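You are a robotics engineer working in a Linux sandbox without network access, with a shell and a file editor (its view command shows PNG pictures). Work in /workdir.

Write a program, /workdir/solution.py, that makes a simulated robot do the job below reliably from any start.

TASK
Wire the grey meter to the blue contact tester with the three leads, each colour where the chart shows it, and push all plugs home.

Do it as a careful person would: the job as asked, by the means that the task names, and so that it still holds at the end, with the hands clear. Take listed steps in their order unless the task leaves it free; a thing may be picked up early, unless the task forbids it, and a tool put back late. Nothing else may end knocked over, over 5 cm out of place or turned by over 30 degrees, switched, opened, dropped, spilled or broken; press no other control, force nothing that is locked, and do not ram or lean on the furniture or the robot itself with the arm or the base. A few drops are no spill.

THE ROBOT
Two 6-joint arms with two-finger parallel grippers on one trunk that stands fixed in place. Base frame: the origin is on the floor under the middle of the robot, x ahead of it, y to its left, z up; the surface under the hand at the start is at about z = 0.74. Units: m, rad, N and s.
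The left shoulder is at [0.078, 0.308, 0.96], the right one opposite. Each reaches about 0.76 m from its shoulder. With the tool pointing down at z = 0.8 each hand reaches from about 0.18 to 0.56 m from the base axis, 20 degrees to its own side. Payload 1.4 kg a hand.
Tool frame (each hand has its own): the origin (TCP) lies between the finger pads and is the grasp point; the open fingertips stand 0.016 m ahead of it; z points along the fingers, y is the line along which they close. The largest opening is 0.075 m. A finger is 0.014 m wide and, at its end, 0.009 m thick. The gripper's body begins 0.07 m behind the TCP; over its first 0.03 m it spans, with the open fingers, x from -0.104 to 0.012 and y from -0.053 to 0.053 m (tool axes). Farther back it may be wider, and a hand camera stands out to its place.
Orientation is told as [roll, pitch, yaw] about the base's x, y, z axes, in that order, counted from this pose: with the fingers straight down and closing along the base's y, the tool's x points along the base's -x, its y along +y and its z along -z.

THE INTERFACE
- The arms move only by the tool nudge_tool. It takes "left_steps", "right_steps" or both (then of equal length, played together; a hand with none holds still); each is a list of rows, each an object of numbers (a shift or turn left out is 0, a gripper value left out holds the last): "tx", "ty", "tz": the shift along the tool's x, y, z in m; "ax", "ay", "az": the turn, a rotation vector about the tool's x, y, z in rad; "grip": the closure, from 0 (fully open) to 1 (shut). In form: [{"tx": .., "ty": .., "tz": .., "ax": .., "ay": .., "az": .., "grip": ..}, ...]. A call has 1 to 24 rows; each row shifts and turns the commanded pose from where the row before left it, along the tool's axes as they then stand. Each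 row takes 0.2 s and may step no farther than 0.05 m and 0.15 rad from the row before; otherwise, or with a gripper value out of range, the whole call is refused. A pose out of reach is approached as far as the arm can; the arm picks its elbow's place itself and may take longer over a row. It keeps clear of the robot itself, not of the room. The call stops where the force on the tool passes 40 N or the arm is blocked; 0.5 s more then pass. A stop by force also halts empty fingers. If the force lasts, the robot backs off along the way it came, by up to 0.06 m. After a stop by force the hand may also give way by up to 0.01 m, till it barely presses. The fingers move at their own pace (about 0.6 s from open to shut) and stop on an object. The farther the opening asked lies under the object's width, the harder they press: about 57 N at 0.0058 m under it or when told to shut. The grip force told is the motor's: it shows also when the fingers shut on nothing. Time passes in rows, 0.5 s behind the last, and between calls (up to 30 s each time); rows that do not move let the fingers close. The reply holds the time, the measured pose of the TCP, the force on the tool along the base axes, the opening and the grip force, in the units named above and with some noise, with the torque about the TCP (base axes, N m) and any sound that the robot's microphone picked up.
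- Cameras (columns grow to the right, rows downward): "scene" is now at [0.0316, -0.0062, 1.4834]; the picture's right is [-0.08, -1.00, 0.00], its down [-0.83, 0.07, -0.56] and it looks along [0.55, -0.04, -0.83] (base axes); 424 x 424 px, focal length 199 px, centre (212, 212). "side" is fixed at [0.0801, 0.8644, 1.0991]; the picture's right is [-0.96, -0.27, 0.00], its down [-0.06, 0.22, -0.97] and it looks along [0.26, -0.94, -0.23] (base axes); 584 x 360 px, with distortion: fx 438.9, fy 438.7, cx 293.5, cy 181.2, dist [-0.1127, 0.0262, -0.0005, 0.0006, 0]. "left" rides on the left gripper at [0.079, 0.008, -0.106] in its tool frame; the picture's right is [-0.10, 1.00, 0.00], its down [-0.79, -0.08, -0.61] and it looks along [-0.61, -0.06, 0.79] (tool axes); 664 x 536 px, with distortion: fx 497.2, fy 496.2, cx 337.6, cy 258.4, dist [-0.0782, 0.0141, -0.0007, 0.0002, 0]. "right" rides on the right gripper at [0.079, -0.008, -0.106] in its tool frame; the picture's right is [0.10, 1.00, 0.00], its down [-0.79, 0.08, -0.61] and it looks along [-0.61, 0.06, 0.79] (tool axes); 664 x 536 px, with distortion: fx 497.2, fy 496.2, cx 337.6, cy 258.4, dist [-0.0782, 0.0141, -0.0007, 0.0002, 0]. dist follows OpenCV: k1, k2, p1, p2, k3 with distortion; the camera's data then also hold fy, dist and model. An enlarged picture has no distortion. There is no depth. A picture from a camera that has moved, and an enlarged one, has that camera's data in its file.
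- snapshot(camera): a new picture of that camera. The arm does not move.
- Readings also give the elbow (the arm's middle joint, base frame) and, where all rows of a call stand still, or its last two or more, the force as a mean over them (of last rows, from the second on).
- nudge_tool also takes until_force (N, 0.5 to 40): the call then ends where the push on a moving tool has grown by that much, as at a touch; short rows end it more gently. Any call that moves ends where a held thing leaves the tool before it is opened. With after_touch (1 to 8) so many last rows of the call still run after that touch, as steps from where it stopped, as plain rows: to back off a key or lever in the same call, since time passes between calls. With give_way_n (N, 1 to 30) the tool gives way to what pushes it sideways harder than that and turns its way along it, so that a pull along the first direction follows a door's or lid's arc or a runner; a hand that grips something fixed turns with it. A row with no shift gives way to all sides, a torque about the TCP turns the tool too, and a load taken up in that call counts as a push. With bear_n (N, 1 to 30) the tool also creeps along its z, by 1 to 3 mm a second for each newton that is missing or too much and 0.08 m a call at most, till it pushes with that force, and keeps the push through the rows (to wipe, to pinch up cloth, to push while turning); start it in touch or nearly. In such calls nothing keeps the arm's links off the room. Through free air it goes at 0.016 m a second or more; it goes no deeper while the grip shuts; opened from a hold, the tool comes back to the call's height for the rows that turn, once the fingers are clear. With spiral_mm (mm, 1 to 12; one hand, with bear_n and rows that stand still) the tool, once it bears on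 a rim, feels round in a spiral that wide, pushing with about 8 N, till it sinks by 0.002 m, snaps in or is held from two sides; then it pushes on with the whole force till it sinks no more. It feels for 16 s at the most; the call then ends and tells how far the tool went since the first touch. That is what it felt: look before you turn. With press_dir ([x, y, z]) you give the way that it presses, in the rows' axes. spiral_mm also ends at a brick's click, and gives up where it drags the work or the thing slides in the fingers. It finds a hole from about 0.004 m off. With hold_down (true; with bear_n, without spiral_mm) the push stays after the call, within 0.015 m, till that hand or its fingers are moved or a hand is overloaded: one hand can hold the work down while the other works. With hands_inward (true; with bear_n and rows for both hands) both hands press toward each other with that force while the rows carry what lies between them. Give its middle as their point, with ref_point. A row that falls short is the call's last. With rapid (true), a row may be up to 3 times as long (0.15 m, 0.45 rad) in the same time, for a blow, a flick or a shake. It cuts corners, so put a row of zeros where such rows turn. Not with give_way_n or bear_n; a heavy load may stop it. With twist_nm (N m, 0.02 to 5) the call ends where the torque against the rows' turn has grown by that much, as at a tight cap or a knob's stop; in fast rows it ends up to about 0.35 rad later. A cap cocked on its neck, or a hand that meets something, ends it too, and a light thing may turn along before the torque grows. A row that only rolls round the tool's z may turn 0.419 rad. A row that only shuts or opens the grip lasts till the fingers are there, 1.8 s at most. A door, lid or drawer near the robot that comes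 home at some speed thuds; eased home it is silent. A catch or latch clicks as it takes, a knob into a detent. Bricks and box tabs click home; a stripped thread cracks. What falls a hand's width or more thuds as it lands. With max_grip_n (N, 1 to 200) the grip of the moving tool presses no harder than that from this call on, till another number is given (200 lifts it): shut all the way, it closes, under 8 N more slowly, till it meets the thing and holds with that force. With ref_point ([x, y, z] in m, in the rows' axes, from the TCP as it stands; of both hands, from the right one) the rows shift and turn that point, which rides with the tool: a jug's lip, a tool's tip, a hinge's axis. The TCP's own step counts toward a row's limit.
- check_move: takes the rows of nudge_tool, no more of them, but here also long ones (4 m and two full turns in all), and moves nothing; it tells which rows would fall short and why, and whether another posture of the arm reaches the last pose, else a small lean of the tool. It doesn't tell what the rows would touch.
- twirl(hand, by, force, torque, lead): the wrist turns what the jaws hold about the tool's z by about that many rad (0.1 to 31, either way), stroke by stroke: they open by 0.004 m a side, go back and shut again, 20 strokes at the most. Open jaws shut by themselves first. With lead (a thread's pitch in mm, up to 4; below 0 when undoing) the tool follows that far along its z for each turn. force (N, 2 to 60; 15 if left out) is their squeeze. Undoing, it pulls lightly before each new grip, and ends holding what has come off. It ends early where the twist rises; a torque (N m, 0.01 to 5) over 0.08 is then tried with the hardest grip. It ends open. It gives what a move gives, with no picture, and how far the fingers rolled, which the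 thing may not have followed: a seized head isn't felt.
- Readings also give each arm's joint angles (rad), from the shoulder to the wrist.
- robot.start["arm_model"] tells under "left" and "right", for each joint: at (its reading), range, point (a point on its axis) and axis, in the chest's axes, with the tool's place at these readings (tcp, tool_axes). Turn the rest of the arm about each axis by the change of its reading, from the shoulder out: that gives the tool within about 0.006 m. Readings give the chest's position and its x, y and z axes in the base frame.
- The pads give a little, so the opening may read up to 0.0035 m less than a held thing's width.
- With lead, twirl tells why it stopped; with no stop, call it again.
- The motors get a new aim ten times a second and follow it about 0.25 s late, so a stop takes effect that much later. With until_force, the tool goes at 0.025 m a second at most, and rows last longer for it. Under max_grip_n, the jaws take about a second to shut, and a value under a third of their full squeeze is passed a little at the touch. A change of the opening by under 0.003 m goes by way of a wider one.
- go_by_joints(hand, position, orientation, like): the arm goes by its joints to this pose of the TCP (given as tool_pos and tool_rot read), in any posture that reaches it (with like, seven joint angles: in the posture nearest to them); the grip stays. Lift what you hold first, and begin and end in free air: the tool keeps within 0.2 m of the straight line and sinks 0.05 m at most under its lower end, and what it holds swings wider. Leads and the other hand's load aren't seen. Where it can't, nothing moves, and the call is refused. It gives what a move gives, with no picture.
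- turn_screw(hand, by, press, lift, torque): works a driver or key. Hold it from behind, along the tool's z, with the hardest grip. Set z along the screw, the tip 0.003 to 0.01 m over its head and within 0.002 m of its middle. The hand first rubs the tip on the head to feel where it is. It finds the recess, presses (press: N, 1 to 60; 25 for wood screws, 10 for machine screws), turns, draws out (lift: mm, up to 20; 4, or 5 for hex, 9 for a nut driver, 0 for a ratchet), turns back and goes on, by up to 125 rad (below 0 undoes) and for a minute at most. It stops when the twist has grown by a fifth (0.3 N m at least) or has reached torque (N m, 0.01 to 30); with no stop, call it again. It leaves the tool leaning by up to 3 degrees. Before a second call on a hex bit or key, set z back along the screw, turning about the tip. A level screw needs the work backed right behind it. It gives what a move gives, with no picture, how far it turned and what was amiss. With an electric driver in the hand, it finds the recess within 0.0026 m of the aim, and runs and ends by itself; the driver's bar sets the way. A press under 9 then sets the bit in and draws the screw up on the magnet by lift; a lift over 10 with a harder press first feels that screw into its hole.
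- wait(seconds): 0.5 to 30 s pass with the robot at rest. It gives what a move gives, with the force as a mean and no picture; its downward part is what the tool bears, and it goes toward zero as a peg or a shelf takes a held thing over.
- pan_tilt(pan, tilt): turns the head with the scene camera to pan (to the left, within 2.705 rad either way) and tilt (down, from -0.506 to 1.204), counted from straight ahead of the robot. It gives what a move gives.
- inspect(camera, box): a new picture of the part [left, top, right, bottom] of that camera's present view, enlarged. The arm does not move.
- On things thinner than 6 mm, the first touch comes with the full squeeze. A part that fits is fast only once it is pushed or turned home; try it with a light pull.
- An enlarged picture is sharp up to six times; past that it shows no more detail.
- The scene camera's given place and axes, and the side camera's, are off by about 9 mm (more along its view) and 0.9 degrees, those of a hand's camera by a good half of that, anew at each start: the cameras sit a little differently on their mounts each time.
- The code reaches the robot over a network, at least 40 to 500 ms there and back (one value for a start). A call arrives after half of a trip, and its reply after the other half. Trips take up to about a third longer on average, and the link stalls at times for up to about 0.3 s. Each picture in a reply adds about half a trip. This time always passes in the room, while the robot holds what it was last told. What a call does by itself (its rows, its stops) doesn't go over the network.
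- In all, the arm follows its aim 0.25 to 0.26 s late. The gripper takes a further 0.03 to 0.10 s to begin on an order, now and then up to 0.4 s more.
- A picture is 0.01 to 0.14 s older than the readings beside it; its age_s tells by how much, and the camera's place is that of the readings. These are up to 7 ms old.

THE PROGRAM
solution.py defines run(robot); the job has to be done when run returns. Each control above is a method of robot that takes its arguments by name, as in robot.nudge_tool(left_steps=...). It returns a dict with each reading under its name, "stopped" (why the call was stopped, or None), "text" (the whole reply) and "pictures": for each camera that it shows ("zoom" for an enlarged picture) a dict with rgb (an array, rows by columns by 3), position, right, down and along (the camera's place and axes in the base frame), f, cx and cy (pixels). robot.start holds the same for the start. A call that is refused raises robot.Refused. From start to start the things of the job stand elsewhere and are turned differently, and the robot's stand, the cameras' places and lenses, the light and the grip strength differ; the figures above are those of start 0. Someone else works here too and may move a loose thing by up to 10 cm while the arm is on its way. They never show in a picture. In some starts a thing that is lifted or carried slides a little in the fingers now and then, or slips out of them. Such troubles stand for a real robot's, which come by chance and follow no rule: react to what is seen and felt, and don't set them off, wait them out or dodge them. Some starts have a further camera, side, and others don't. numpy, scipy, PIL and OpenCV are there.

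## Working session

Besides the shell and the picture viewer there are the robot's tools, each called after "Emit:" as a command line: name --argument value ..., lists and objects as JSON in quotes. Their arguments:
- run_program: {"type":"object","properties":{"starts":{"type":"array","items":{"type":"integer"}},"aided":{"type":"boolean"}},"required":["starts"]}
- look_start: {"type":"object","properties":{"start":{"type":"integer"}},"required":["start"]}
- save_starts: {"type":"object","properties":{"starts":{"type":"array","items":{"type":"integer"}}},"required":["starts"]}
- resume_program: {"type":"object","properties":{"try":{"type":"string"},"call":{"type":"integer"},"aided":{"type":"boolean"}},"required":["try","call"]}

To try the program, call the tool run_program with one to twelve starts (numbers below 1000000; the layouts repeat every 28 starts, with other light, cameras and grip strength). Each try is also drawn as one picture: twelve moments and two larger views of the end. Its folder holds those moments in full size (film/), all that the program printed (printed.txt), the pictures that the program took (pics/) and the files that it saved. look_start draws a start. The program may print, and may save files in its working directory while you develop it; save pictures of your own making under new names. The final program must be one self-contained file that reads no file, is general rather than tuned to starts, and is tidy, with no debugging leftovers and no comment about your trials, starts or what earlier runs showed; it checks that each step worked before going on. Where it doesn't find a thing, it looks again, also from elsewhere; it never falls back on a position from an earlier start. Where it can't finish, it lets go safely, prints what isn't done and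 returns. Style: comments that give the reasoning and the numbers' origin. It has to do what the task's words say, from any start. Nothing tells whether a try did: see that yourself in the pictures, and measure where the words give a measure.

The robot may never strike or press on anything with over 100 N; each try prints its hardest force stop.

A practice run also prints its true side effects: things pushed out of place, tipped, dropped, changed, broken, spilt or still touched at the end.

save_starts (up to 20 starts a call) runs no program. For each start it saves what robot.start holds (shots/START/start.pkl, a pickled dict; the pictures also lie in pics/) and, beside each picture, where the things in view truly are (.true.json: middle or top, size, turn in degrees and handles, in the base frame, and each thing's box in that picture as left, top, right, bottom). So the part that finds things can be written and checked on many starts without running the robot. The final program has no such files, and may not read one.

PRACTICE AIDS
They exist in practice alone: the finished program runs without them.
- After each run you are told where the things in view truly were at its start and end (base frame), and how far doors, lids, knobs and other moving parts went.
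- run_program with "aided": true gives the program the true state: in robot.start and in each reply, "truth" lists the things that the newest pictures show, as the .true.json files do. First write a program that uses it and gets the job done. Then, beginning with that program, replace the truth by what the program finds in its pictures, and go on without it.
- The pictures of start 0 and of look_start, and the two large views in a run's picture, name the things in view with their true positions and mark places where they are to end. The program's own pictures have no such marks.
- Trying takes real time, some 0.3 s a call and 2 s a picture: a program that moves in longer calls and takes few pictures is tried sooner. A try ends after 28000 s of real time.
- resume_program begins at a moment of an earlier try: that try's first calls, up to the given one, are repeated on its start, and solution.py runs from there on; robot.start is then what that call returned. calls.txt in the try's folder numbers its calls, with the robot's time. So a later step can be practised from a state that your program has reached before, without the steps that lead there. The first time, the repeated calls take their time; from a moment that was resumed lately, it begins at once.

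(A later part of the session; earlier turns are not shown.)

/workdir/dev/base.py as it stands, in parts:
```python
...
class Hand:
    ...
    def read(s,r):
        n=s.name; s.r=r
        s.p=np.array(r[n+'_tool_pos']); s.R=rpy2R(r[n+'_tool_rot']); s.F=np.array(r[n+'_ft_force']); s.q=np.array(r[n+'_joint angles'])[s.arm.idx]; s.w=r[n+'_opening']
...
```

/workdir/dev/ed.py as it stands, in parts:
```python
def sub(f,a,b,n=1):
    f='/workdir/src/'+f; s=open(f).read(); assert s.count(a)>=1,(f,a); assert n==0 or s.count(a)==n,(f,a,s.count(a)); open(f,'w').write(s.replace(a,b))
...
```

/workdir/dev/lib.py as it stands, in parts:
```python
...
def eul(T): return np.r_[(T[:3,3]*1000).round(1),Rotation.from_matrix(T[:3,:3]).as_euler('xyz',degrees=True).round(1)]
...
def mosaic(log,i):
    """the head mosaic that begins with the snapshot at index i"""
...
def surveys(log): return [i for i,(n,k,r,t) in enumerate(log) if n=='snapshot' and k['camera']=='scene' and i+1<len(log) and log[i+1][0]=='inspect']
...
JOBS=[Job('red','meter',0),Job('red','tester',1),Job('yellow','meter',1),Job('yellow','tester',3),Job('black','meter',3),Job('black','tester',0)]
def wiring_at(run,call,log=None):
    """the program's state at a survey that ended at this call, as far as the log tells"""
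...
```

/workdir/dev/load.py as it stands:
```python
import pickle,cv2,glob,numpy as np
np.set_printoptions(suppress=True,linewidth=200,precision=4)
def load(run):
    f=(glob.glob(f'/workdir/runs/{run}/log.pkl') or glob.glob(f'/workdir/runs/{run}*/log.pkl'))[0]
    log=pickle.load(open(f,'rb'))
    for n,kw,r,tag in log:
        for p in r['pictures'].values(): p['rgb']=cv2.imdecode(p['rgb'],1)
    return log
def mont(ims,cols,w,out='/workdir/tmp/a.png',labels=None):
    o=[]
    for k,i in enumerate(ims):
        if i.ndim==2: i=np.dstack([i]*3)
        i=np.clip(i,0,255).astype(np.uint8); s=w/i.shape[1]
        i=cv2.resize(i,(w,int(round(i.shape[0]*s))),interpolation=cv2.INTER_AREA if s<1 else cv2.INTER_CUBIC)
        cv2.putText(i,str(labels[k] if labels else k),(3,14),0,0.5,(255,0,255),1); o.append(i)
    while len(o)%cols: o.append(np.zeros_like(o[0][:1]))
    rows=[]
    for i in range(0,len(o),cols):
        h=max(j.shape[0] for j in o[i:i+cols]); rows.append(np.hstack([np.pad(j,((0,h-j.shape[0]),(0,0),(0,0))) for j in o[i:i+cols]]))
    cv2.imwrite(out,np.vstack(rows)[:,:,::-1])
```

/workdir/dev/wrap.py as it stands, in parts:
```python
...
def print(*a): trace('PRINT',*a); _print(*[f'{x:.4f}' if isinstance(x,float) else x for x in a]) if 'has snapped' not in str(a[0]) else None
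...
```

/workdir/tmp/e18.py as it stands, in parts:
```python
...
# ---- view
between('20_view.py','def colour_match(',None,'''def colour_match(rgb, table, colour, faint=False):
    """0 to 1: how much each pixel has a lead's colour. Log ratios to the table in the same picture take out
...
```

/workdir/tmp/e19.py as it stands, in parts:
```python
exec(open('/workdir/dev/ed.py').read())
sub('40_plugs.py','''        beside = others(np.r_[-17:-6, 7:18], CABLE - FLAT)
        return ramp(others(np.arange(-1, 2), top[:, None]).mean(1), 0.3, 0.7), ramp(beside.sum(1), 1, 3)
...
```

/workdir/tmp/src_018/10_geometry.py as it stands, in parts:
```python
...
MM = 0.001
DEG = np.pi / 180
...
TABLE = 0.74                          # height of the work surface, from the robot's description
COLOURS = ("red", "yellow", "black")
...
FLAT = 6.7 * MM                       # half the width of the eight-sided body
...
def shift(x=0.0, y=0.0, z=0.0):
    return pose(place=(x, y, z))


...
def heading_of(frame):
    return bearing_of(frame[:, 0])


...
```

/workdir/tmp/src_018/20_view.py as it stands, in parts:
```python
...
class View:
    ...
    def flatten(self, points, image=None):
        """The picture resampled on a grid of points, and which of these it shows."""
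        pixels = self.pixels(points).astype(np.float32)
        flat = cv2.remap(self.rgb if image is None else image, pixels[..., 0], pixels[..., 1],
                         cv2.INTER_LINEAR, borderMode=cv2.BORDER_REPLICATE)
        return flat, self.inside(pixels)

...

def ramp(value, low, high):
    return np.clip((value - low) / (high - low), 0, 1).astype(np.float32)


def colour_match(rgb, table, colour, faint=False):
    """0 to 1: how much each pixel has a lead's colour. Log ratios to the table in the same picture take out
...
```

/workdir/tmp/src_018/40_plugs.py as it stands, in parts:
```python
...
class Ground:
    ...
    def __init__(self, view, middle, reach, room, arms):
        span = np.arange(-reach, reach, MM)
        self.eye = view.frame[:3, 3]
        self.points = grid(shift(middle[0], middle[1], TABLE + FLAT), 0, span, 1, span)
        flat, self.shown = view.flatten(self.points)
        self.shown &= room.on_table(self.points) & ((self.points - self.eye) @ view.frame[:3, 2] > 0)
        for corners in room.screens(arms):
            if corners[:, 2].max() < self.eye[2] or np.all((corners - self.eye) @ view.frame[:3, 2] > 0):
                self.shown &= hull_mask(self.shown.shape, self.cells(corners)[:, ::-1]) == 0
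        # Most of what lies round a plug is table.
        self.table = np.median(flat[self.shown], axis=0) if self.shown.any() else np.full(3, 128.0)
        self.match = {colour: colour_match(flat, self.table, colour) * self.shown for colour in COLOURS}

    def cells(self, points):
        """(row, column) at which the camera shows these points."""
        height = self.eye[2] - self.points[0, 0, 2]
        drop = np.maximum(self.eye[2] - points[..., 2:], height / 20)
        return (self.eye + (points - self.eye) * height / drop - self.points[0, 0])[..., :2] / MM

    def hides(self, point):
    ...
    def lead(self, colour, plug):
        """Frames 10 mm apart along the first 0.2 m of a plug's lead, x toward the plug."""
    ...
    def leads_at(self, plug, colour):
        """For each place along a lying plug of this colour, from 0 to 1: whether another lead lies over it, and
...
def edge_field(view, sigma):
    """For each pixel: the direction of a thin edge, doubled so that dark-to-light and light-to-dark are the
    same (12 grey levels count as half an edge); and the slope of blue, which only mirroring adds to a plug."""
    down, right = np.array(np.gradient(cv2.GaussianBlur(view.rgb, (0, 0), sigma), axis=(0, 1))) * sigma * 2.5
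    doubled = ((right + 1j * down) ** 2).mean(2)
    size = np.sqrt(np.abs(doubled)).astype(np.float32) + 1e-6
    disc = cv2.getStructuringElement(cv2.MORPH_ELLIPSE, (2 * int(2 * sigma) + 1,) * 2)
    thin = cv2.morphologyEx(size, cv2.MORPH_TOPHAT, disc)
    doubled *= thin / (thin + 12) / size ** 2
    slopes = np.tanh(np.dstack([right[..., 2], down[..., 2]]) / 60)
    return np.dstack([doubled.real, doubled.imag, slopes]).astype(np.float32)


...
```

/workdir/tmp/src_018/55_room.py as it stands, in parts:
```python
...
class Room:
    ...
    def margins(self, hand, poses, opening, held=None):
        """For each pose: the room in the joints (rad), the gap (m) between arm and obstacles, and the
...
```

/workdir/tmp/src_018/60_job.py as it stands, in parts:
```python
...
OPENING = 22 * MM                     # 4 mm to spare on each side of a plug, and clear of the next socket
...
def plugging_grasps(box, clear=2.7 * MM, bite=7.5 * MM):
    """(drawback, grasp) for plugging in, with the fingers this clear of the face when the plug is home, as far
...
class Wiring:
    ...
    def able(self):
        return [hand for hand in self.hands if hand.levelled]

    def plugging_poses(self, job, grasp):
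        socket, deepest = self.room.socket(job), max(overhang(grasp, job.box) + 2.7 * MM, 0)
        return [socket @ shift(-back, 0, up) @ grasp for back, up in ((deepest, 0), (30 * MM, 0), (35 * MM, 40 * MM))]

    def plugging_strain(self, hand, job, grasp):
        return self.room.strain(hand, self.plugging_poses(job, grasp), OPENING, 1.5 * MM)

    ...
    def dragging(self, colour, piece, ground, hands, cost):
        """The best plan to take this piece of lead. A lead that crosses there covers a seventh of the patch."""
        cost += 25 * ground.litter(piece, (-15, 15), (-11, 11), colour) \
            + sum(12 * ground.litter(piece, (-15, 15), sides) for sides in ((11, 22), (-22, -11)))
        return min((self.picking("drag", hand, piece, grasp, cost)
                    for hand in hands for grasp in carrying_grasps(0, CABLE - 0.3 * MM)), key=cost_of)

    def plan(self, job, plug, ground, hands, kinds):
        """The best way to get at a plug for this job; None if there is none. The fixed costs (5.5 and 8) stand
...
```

View /workdir/tmp/b.png

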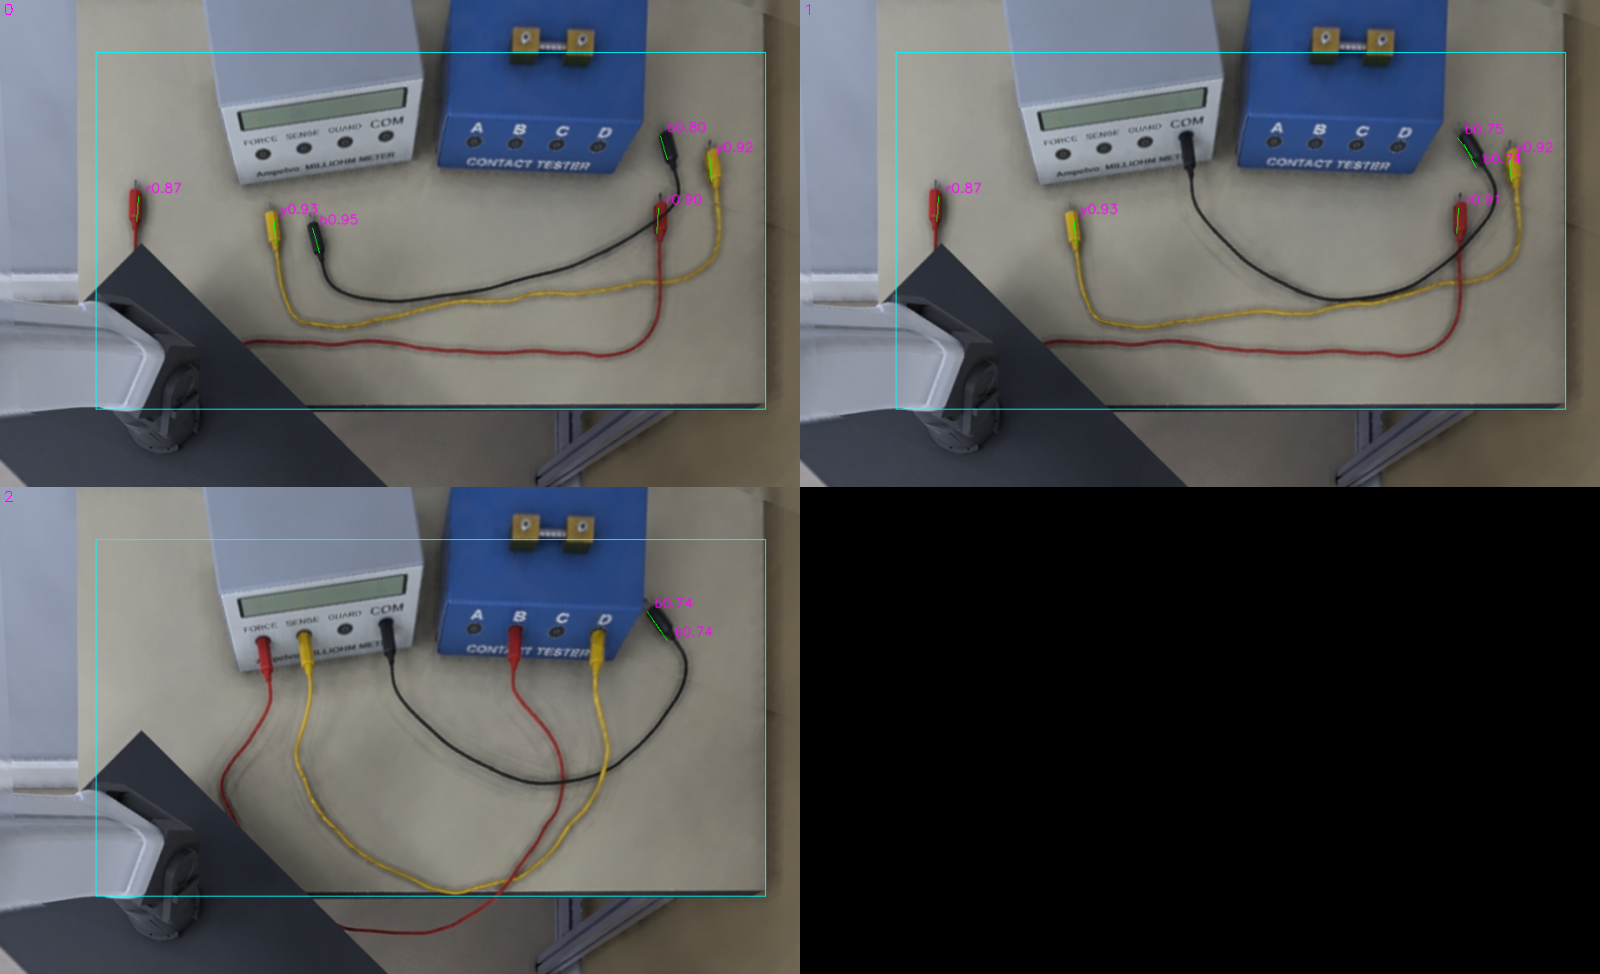

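View /workdir/tmp/a.png

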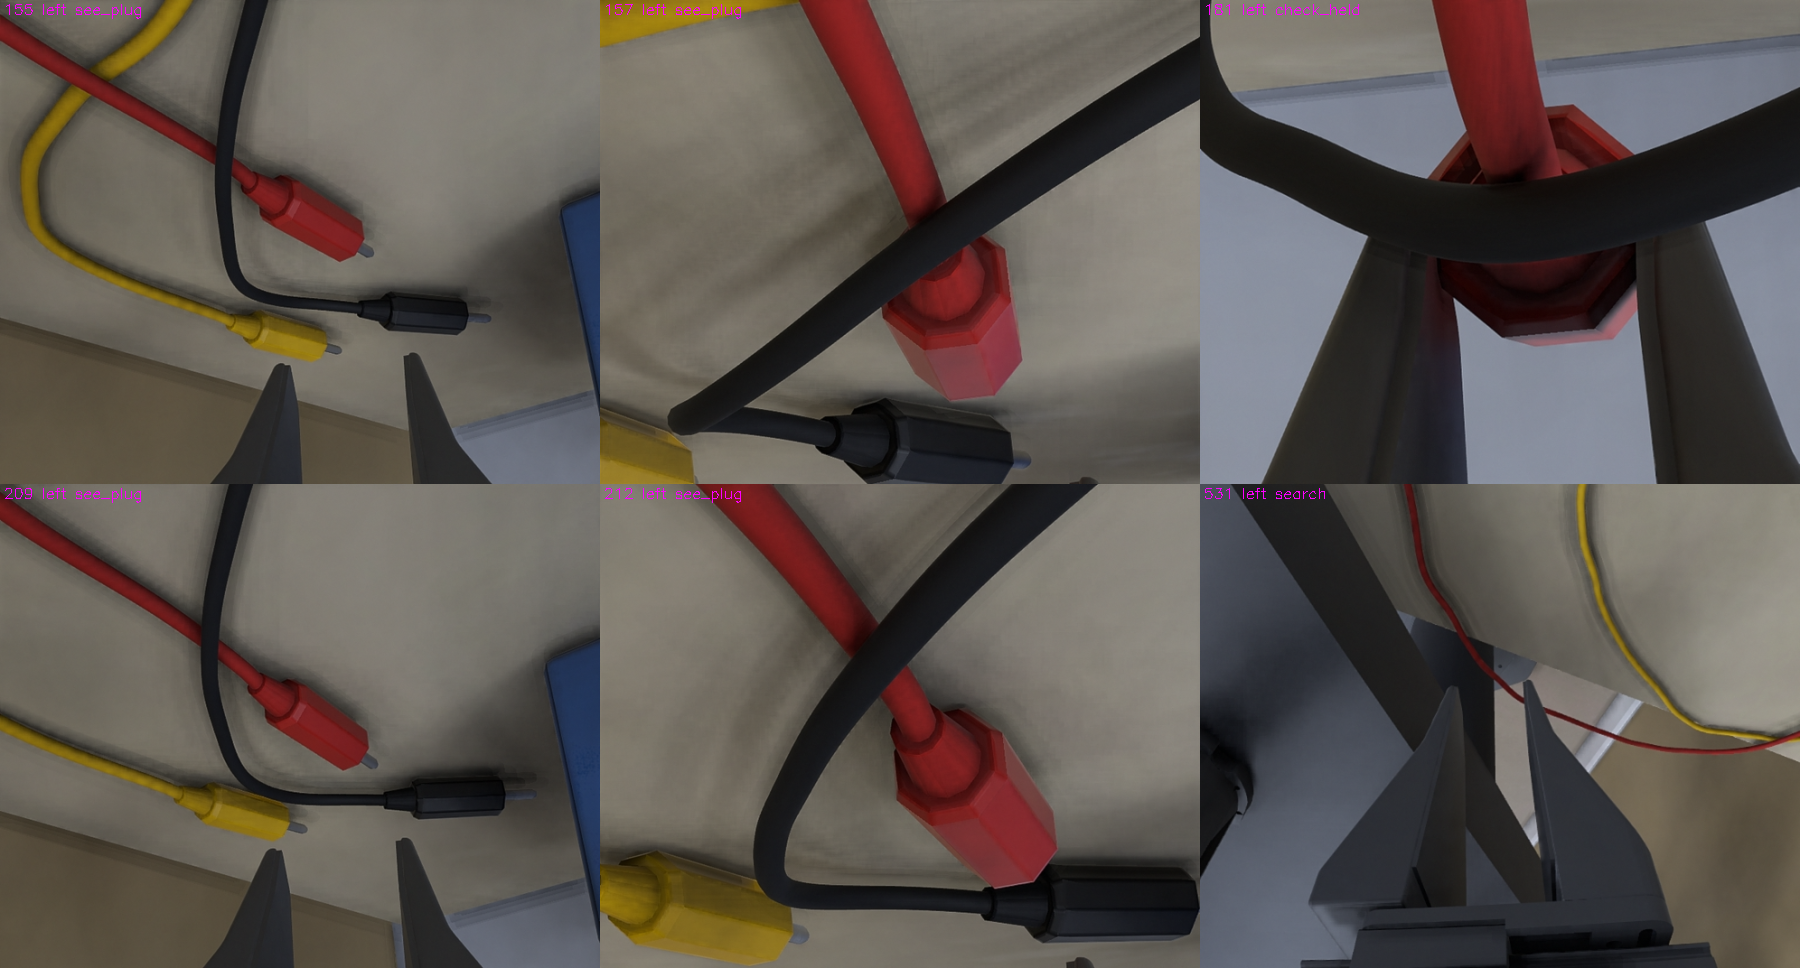

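```bash
cd /workdir && cat > tmp/k5.py <<'E'
exec(open('/workdir/dev/lib.py').read())
W,log=wiring_at('018_start64',528); h=W.hands[0]; room=W.room
print(log[533][2]['text'])
for l in W.loose:
    print(l.score,eul(l.frame)); L=W.ground.lead('black',l.frame)
    for i,p in enumerate(L):
        pl=W.dragging('black',p,W.ground,[h],0); print('   ',i,eul(p)[[0,1,5]],pl.cost,pl.skew)
    print(W.plan(JOBS[5],l.frame,W.ground,W.able(),('plug','carry','drag')))
for db,g in plugging_grasps('tester'): print(db,W.plugging_strain(h,JOBS[5],g), [m.min() for m in room.margins(h,W.plugging_poses(JOBS[5],g),OPENING)])
E
python3 tmp/k5.py
```

```text
t: 923.5
left_tool_pos: [0.1653, 0.3134, 0.9404]
left_tool_rot: [-0.026, -0.07, -0.047]
left_ft_force: [0.6, -0.7, 0.4]
left_wrist_torque: [0.01, 0.02, -0.01]
left_opening: 0.0217
left_gripper_force: 0.0
left_joint angles: [-0.119, -0.552, 0.0, 2.37, 1.258, 1.532, -0.164]
left_elbow: [-0.0576, 0.2861, 1.1878]
left hand out of reach, approached as far as the arm can: row 14 (row 14: the arm would meet the robot's body; short by 0.0 m and 0.14 rad)
right_tool_pos: [0.3012, -0.2432, 0.884]
right_tool_rot: [0.003, -0.004, 0.002]
right_ft_force: [-0.3, -0.3, 0.0]
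right_wrist_torque: [-0.05, -0.04, 0.0]
right_opening: 0.0749
right_gripper_force: 0.0
right_joint angles: [0.195, 0.14, 0.0, 2.065, 0.932, 1.567, 0.194]
right_elbow: [0.1163, -0.2901, 1.2223]
left joints allow a turn about the tool's z of: [1.571, 0.0]
chest position: [-0.0, -0.0002, 0.96]
chest axes: [[1.0, 0.0, 0.0], [0.0, 1.0, 0.0], [0.0, 0.0, 1.0]]
head pan, tilt: [0.41, 0.871]
0.7408952116966248 [ 678.6  144.4  746.7    0.     0.  -100. ]
    0 [ 695.3  190.9 -140. ] inf None
None
0.7367592453956604 [685.6 184.  746.7   0.    0.   80. ]
    0 [680.5 133.2  90. ] inf None
None
0 0.8919999999999941 [np.float64(0.8882438330649176), np.float64(0.0027000000000001467), np.float64(0.04147860619515675)]
0.15 0.8919999999999986 [np.float64(0.8405239032597613), np.float64(0.0027000000000000357), np.float64(0.04144644660940677)]
0.3 0.8919999999999986 [np.float64(0.9411604142051226), np.float64(0.0027000000000000357), np.float64(0.041513211781824544)]
1.5 0.9048192311373462 [np.float64(0.738752433527641), np.float64(0.002379519221566345), np.float64(0.04165381414763869)]
2 0.932540263517694 [np.float64(0.7260383472948589), np.float64(0.0016864934120576491), np.float64(0.04166218132209154)]
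```

```bash
cd /workdir && cat > tmp/k6.py <<'E'
exec(open('/workdir/dev/lib.py').read())
W,log=wiring_at(sys.argv[1],int(sys.argv[2])); g=W.ground; head=W.head_error
i=max(s for s in surveys(log) if s<=int(sys.argv[2])); v=mosaic(log,i); v.frame=shift(*-head)@v.frame
flat,_=v.flatten(g.points); c=g.cells(np.array([[float(sys.argv[3])*MM,float(sys.argv[4])*MM,TABLE+FLAT]]))[0].astype(int)
sl=np.s_[max(c[0]-130,0):c[0]+130,max(c[1]-130,0):c[1]+130]
r,gr,b=np.moveaxis(np.log((flat+8)/(g.table+8)),-1,0)
print(g.table)
mont([flat[sl],np.dstack([g.match['black']*255]*3)[sl],np.dstack([np.clip(-b*255,0,255)]*3)[sl],np.dstack([np.clip(128+(b-r)*500,0,255)]*3)[sl],np.dstack([colour_match(flat,g.table,'black',True)*255]*3)[sl],np.dstack([g.shown*255.]*3)[sl]],3,600)
E
python3 tmp/k6.py 018_start64 528 640 130
```

```text
[131.89 128.37 118.69]
```

View /workdir/tmp/a.png

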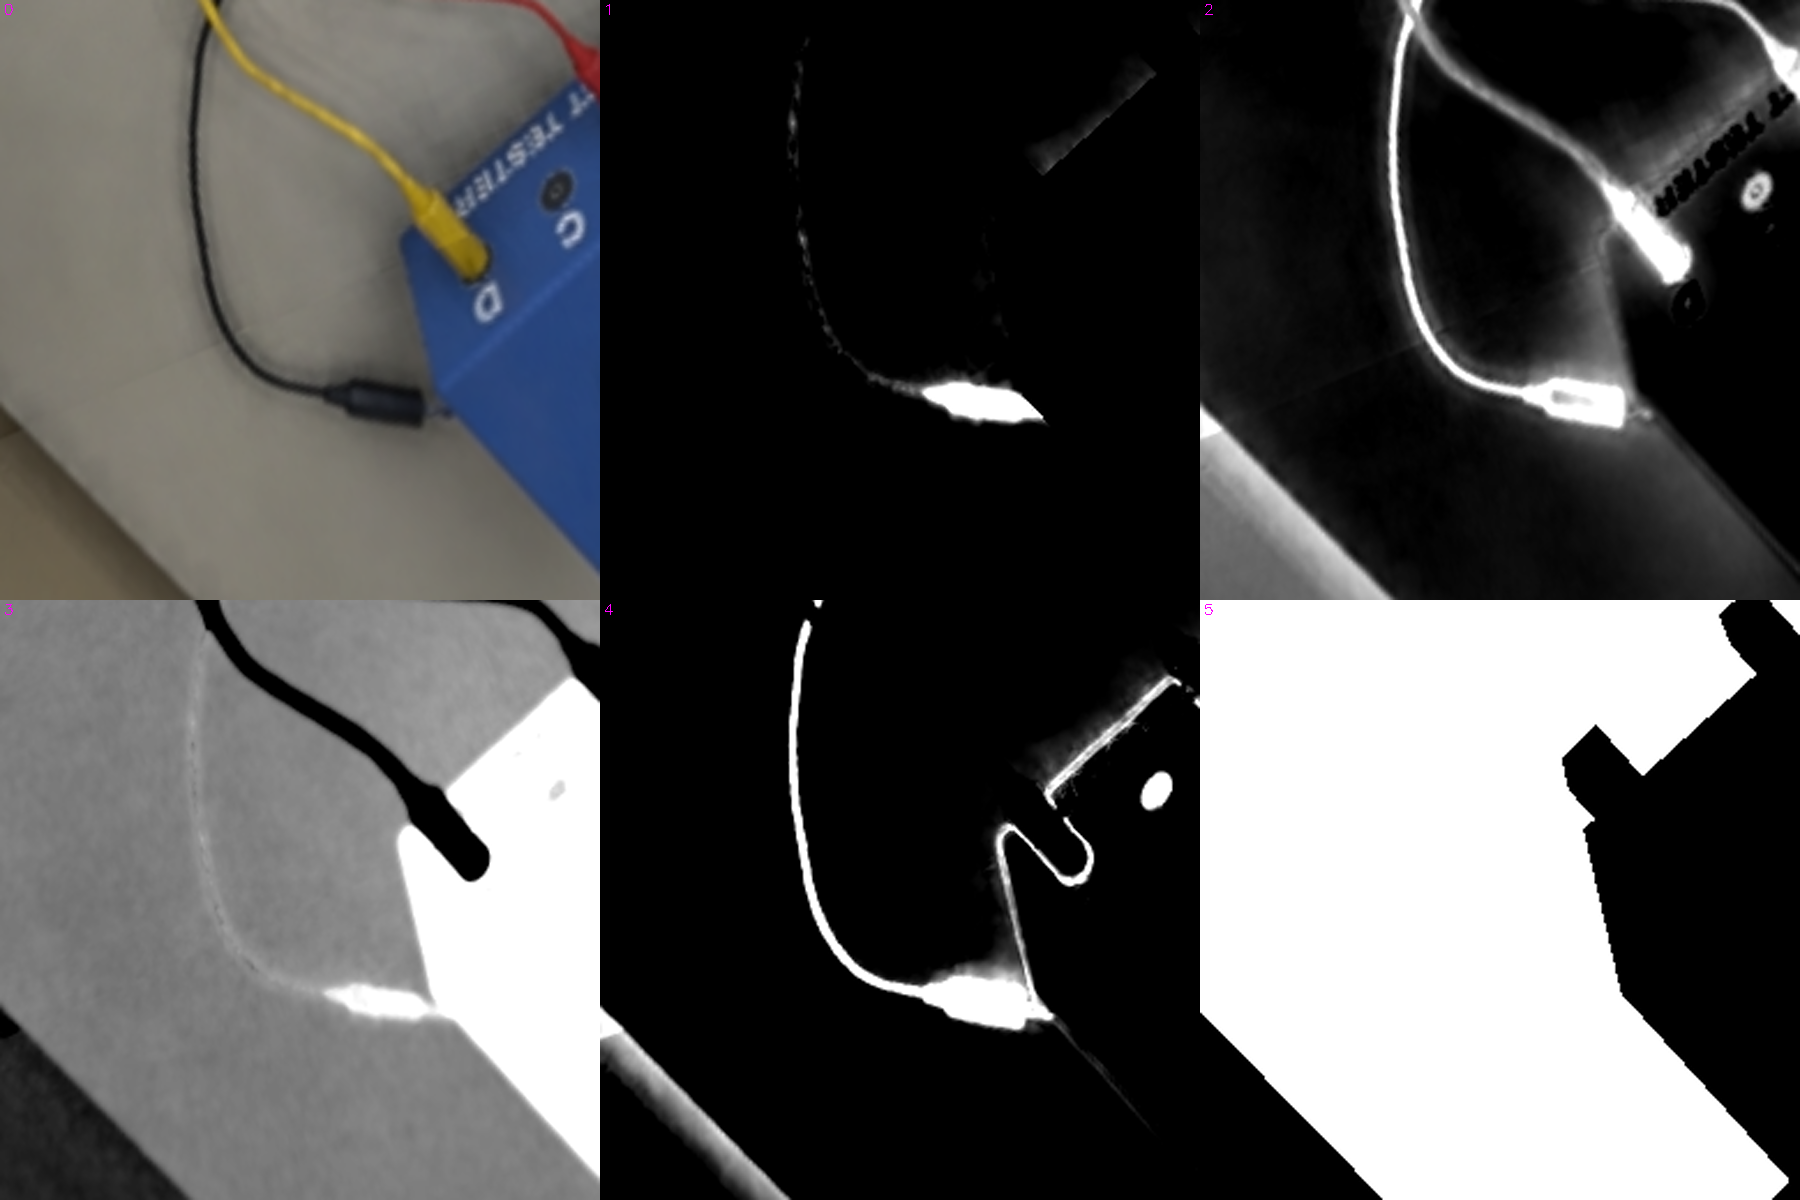

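```bash
cd /workdir && cat > tmp/k7.py <<'E'
exec(open('/workdir/dev/lib.py').read())
D=pickle.load(open('tmp/clutter.pkl','rb'))
def obj(cls,d): o=cls.__new__(cls); o.__dict__=dict(d); return o
def disc(n): return cv2.getStructuringElement(cv2.MORPH_ELLIPSE,(n,n))
def dark_lines(flat,table):
    dark=-np.log((flat+8)/(table+8)).max(2).astype(np.float32)
    dark=cv2.morphologyEx(dark,cv2.MORPH_OPEN,disc(3))
    return np.minimum(ramp(dark,0.3,0.6),ramp(cv2.morphologyEx(dark,cv2.MORPH_TOPHAT,disc(9)),0.2,0.45))
g45=[g for db,g in plugging_grasps('meter')][0]
ims=[];lab=[]
for n,d in enumerate(D):
    if d['colour']=='black': continue
    g=obj(Ground,d['ground']); p=d['plug']; v=obj(View,d['view']); v.rgb=v.rgb.astype(np.float32)
    o0,b0=g.leads_at(p,d['colour'])
    flat,_=v.flatten(g.points); g.match=dict(g.match); old=g.match['black']; g.match['black']=np.maximum(old,dark_lines(flat,g.table)*g.shown)
    o1,b1=g.leads_at(p,d['colour'])
    if abs(b1.sum()-b0.sum())>5 or abs(o1.sum()-o0.sum())>1:
        print(n,o0.sum(),o1.sum(),b0.sum(),b1.sum()); sl=np.s_[55:175,55:175]
        ims+= [flat[sl],np.dstack([old*255,g.match['black']*255,g.match['black']*255])[sl]]; lab+=[str(n),'']
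mont(ims[:48],8,220,labels=lab[:48])
E
python3 tmp/k7.py
```

```text
0 0.0 0.0 0.0 12.190718
2 0.0 0.0 0.0 8.454839
3 0.0 0.0 0.0 14.89281
4 0.0 0.0 0.0 30.389555
6 0.0 0.0 0.0 11.526323
10 0.0 0.0 0.0 7.919318
11 0.0 0.0 0.0 9.200184
12 0.0 0.0 0.0 32.034554
14 0.0 0.8981504 0.0 24.996696
15 0.0 0.0 14.667894 20.392206
16 0.0 0.0 0.0 5.6071424
25 0.0 0.0 0.0 17.621193
26 0.0 0.0 0.0 30.228662
27 0.0 0.0 0.0 30.233425
28 0.16510867 4.3696613 15.698871 43.59616
29 0.0 0.0 0.0 16.541737
30 0.0 0.0 0.0 6.2028084
31 0.0 0.2666217 0.0 27.81675
35 0.0 0.0 0.0 8.854691
36 0.0 0.112184584 0.0 18.237057
37 1.6629893 1.6629893 25.594818 53.0823
40 0.0 0.0 0.0 13.668638
41 0.0 7.103037 0.0 34.557907
43 0.0 3.6453745 15.540083 38.56709
45 0.0 0.0 0.0 19.508934
47 0.0 0.0 0.0 7.189827
53 0.0 0.0 0.0 26.539806
54 4.556637 6.153659 22.850555 23.579742
55 4.301 5.865652 21.471127 22.816698
56 4.406633 6.883833 21.61597 23.31973
62 0.12750134 0.12750134 17.855286 34.41124
64 0.0 0.0 0.0 33.35733
65 0.0 0.0 0.0 29.004982
68 0.0 0.0 0.0 21.392857
69 0.0 0.0 0.0 12.285952
70 0.0 0.0 0.0 8.6011715
71 0.0 0.0 0.0 5.7531157
72 0.0 0.64345646 0.09221089 32.346016
73 0.0 0.0 0.0 21.442175
74 0.0 0.0 0.0 33.34607
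76 2.0 2.0 5.5932293 30.88216
77 0.0 0.0 0.0 9.898972
82 0.0 0.0 0.0 23.041412
83 4.2165413 5.9766226 21.519882 22.650753
86 4.486003 6.205164 50.579735 51.029255
88 2.0638332 4.185825 24.365368 24.951405
89 2.2410216 4.1149726 24.045 24.600864
90 2.2013273 4.0 25.845417 28.050678
100 0.0 0.0 0.0 30.99104
101 0.0 0.0 0.0 20.248236
108 0.39761683 0.39761683 18.067179 31.588259
110 0.0 0.0 0.0 33.641403
111 0.0 0.0 0.0 27.469257
114 0.0 0.17411284 12.112602 23.425262
116 7.159215 8.192783 32.906624 37.894638
117 8.85157 14.855849 21.033503 21.569016
119 0.0 0.0 0.0 8.938636
120 9.804036 17.003757 18.475012 19.916931
122 0.0 0.0 0.0 9.325044
124 0.0 0.0 0.0 17.144264
125 0.0 0.0 0.0 26.36388
130 0.0 0.0 0.0 26.629827
145 0.0 0.0 0.0 20.02869
147 0.0 0.0 0.0 7.46166
148 0.0 0.0 0.6661645 31.379662
149 0.0 0.0 0.0 31.32651
150 0.0 0.0 0.0 22.56284
151 0.0 0.0 0.0 17.905884
152 0.0 0.0 0.0 26.134953
```

View /workdir/tmp/a.png

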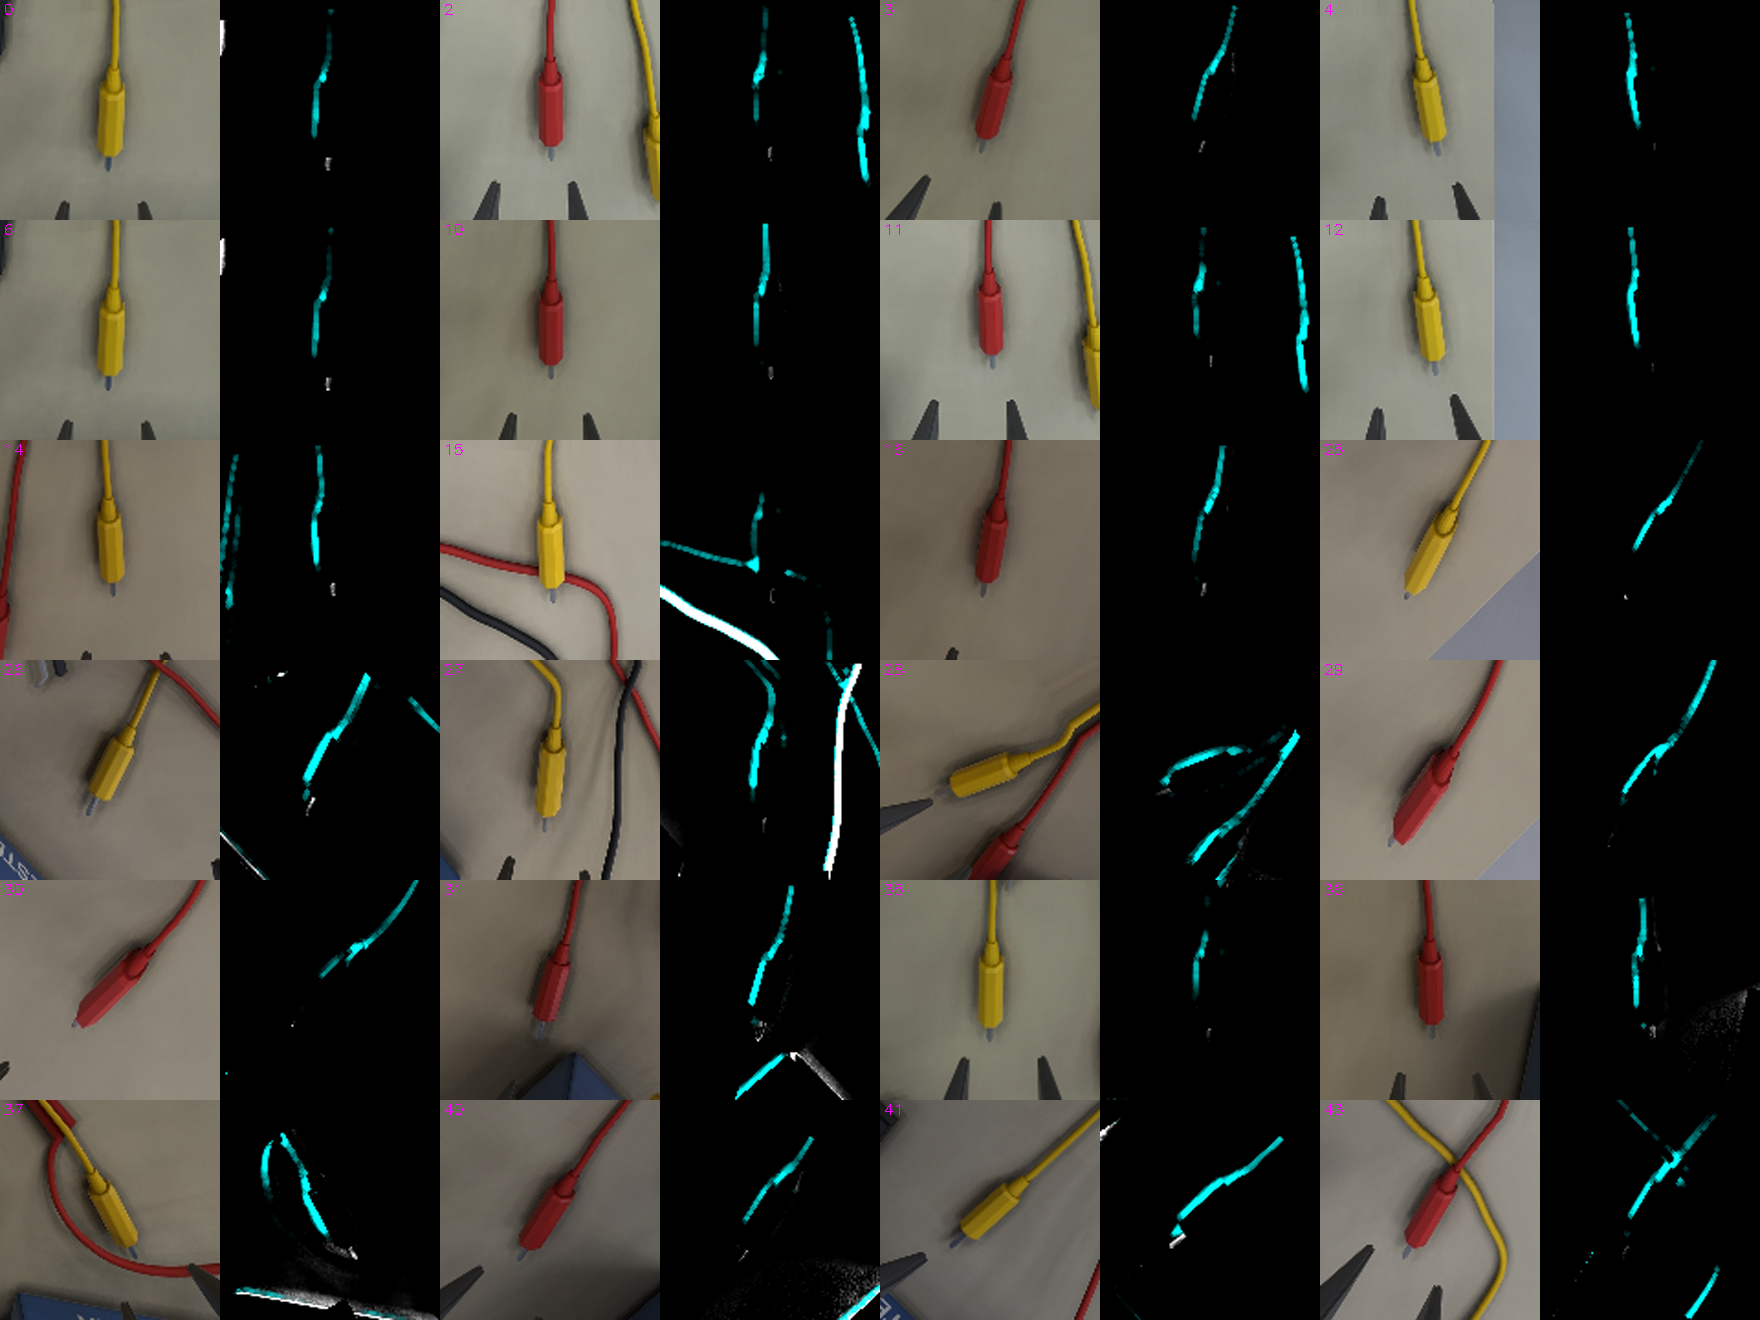

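```bash
cd /workdir && cat > tmp/e20.py <<'E'
exec(open('/workdir/dev/ed.py').read())
sub('20_view.py','''def ramp(value, low, high):''','''def disc(width):
    return cv2.getStructuringElement(cv2.MORPH_ELLIPSE, (width, width))


def ramp(value, low, high):''')
sub('40_plugs.py','''    disc = cv2.getStructuringElement(cv2.MORPH_ELLIPSE, (2 * int(2 * sigma) + 1,) * 2)
    thin = cv2.morphologyEx(size, cv2.MORPH_TOPHAT, disc)
''','''    thin = cv2.morphologyEx(size, cv2.MORPH_TOPHAT, disc(2 * int(2 * sigma) + 1))
''')
sub('40_plugs.py','''        self.match = {colour: colour_match(flat, self.table, colour) * self.shown for colour in COLOURS}
''','''        self.match = {colour: colour_match(flat, self.table, colour) * self.shown for colour in COLOURS}
        # From afar the black lead is too thin to show its hue. It is a dark line, 3 to 9 mm wide, like nothing
        # else but the shadows close beside the other leads.
        dark = cv2.morphologyEx(-np.log((flat + 8) / (self.table + 8)).max(2), cv2.MORPH_OPEN, disc(3))
        line = np.minimum(ramp(dark, 0.3, 0.6), ramp(cv2.morphologyEx(dark, cv2.MORPH_TOPHAT, disc(9)), 0.2, 0.45))
        near = cv2.dilate(np.maximum(self.match["red"], self.match["yellow"]), disc(13))
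        self.match["black"] = np.maximum(self.match["black"], line * self.shown * (near < 0.5))
''')
E
python3 tmp/e20.py
cat > tmp/k8.py <<'E'
exec(open('/workdir/dev/lib.py').read())
import os
ims=[];lab=[]
for run in sorted(os.listdir('runs')):
    if run[:3] not in sys.argv[1].split(','): continue
    log=load(run); S=surveys(log)[2:]
    for i in [S[0],S[min(4,len(S)-1)]]:
        W,_=wiring_at(run,i,log); g=W.ground
        im=np.dstack([np.clip(g.match['red']+g.match['yellow'],0,1)*255,g.match['yellow']*255,0*g.shown])*.5+g.match['black'][...,None]*255+30*(~g.shown)[...,None]
        im=np.ascontiguousarray(np.clip(im,0,255).astype(np.float32)); out=[]
        for l in W.loose:
            L=g.lead(l.colour,l.frame); out.append(f'{l.colour[0]}{l.score:.2f}:{len(L)}')
            for p in L: cv2.circle(im,tuple(g.cells(p[None,:3,3])[0,::-1].astype(int).tolist()),4,(0,255,0),1)
            cv2.circle(im,tuple(g.cells(l.frame[None,:3,3])[0,::-1].astype(int).tolist()),7,(0,255,255),2)
        M=cv2.getRotationMatrix2D((500,500),180-heading_of(W.room.middle)/DEG,1); im=cv2.warpAffine(im,M,(1000,1000))[330:760,60:940]
        print(run,i,out); ims.append(im); lab.append(f'{run[4:]} {i}')
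mont(ims,3,640,labels=lab)
E
python3 tmp/k8.py 018
```

```text
018_start50 16 ['b0.87:19', 'b0.80:19', 'r0.98:16', 'r0.96:19', 'y0.93:19', 'y0.92:19']
018_start50 400 ['r0.99:19', 'r0.96:19', 'y0.89:19']
018_start53 17 ['b0.85:19', 'b0.83:19', 'r0.98:13', 'r0.96:19', 'y0.96:19', 'y0.94:18']
018_start53 240 ['b0.61:19', 'y0.92:19']
018_start54 18 ['b0.91:19', 'b0.90:19', 'r0.99:19', 'r0.93:19', 'y0.90:19', 'y0.88:19']
018_start54 298 ['r0.99:19', 'r0.93:19']
018_start55 16 ['b0.89:19', 'b0.87:4', 'r0.91:19', 'r0.91:19', 'y0.92:19', 'y0.89:19']
018_start55 223 ['b0.87:19', 'r0.91:19']
018_start64 15 ['b0.96:19', 'b0.84:5', 'r0.89:19', 'r0.87:0', 'y0.93:19', 'y0.92:19']
018_start64 257 ['b0.77:16', 'b0.71:1', 'r0.93:19', 'r0.87:0', 'y0.92:18']
018_start66 16 ['b0.92:19', 'b0.86:19', 'r0.98:19', 'r0.98:19', 'y0.94:12']
018_start66 339 ['b0.88:19', 'b0.86:1', 'r0.97:19', 'r0.97:15', 'y0.92:19']
018_start75 16 ['b0.95:19', 'b0.83:19', 'r0.96:19', 'r0.95:19', 'y0.92:19', 'y0.87:19']
018_start75 219 ['r0.95:19', 'y0.93:19']
018_start76 15 ['b0.85:19', 'r0.95:19', 'r0.85:6', 'y0.94:2', 'y0.87:19']
018_start76 200 ['r0.95:19', 'r0.93:6', 'y0.92:1']
```

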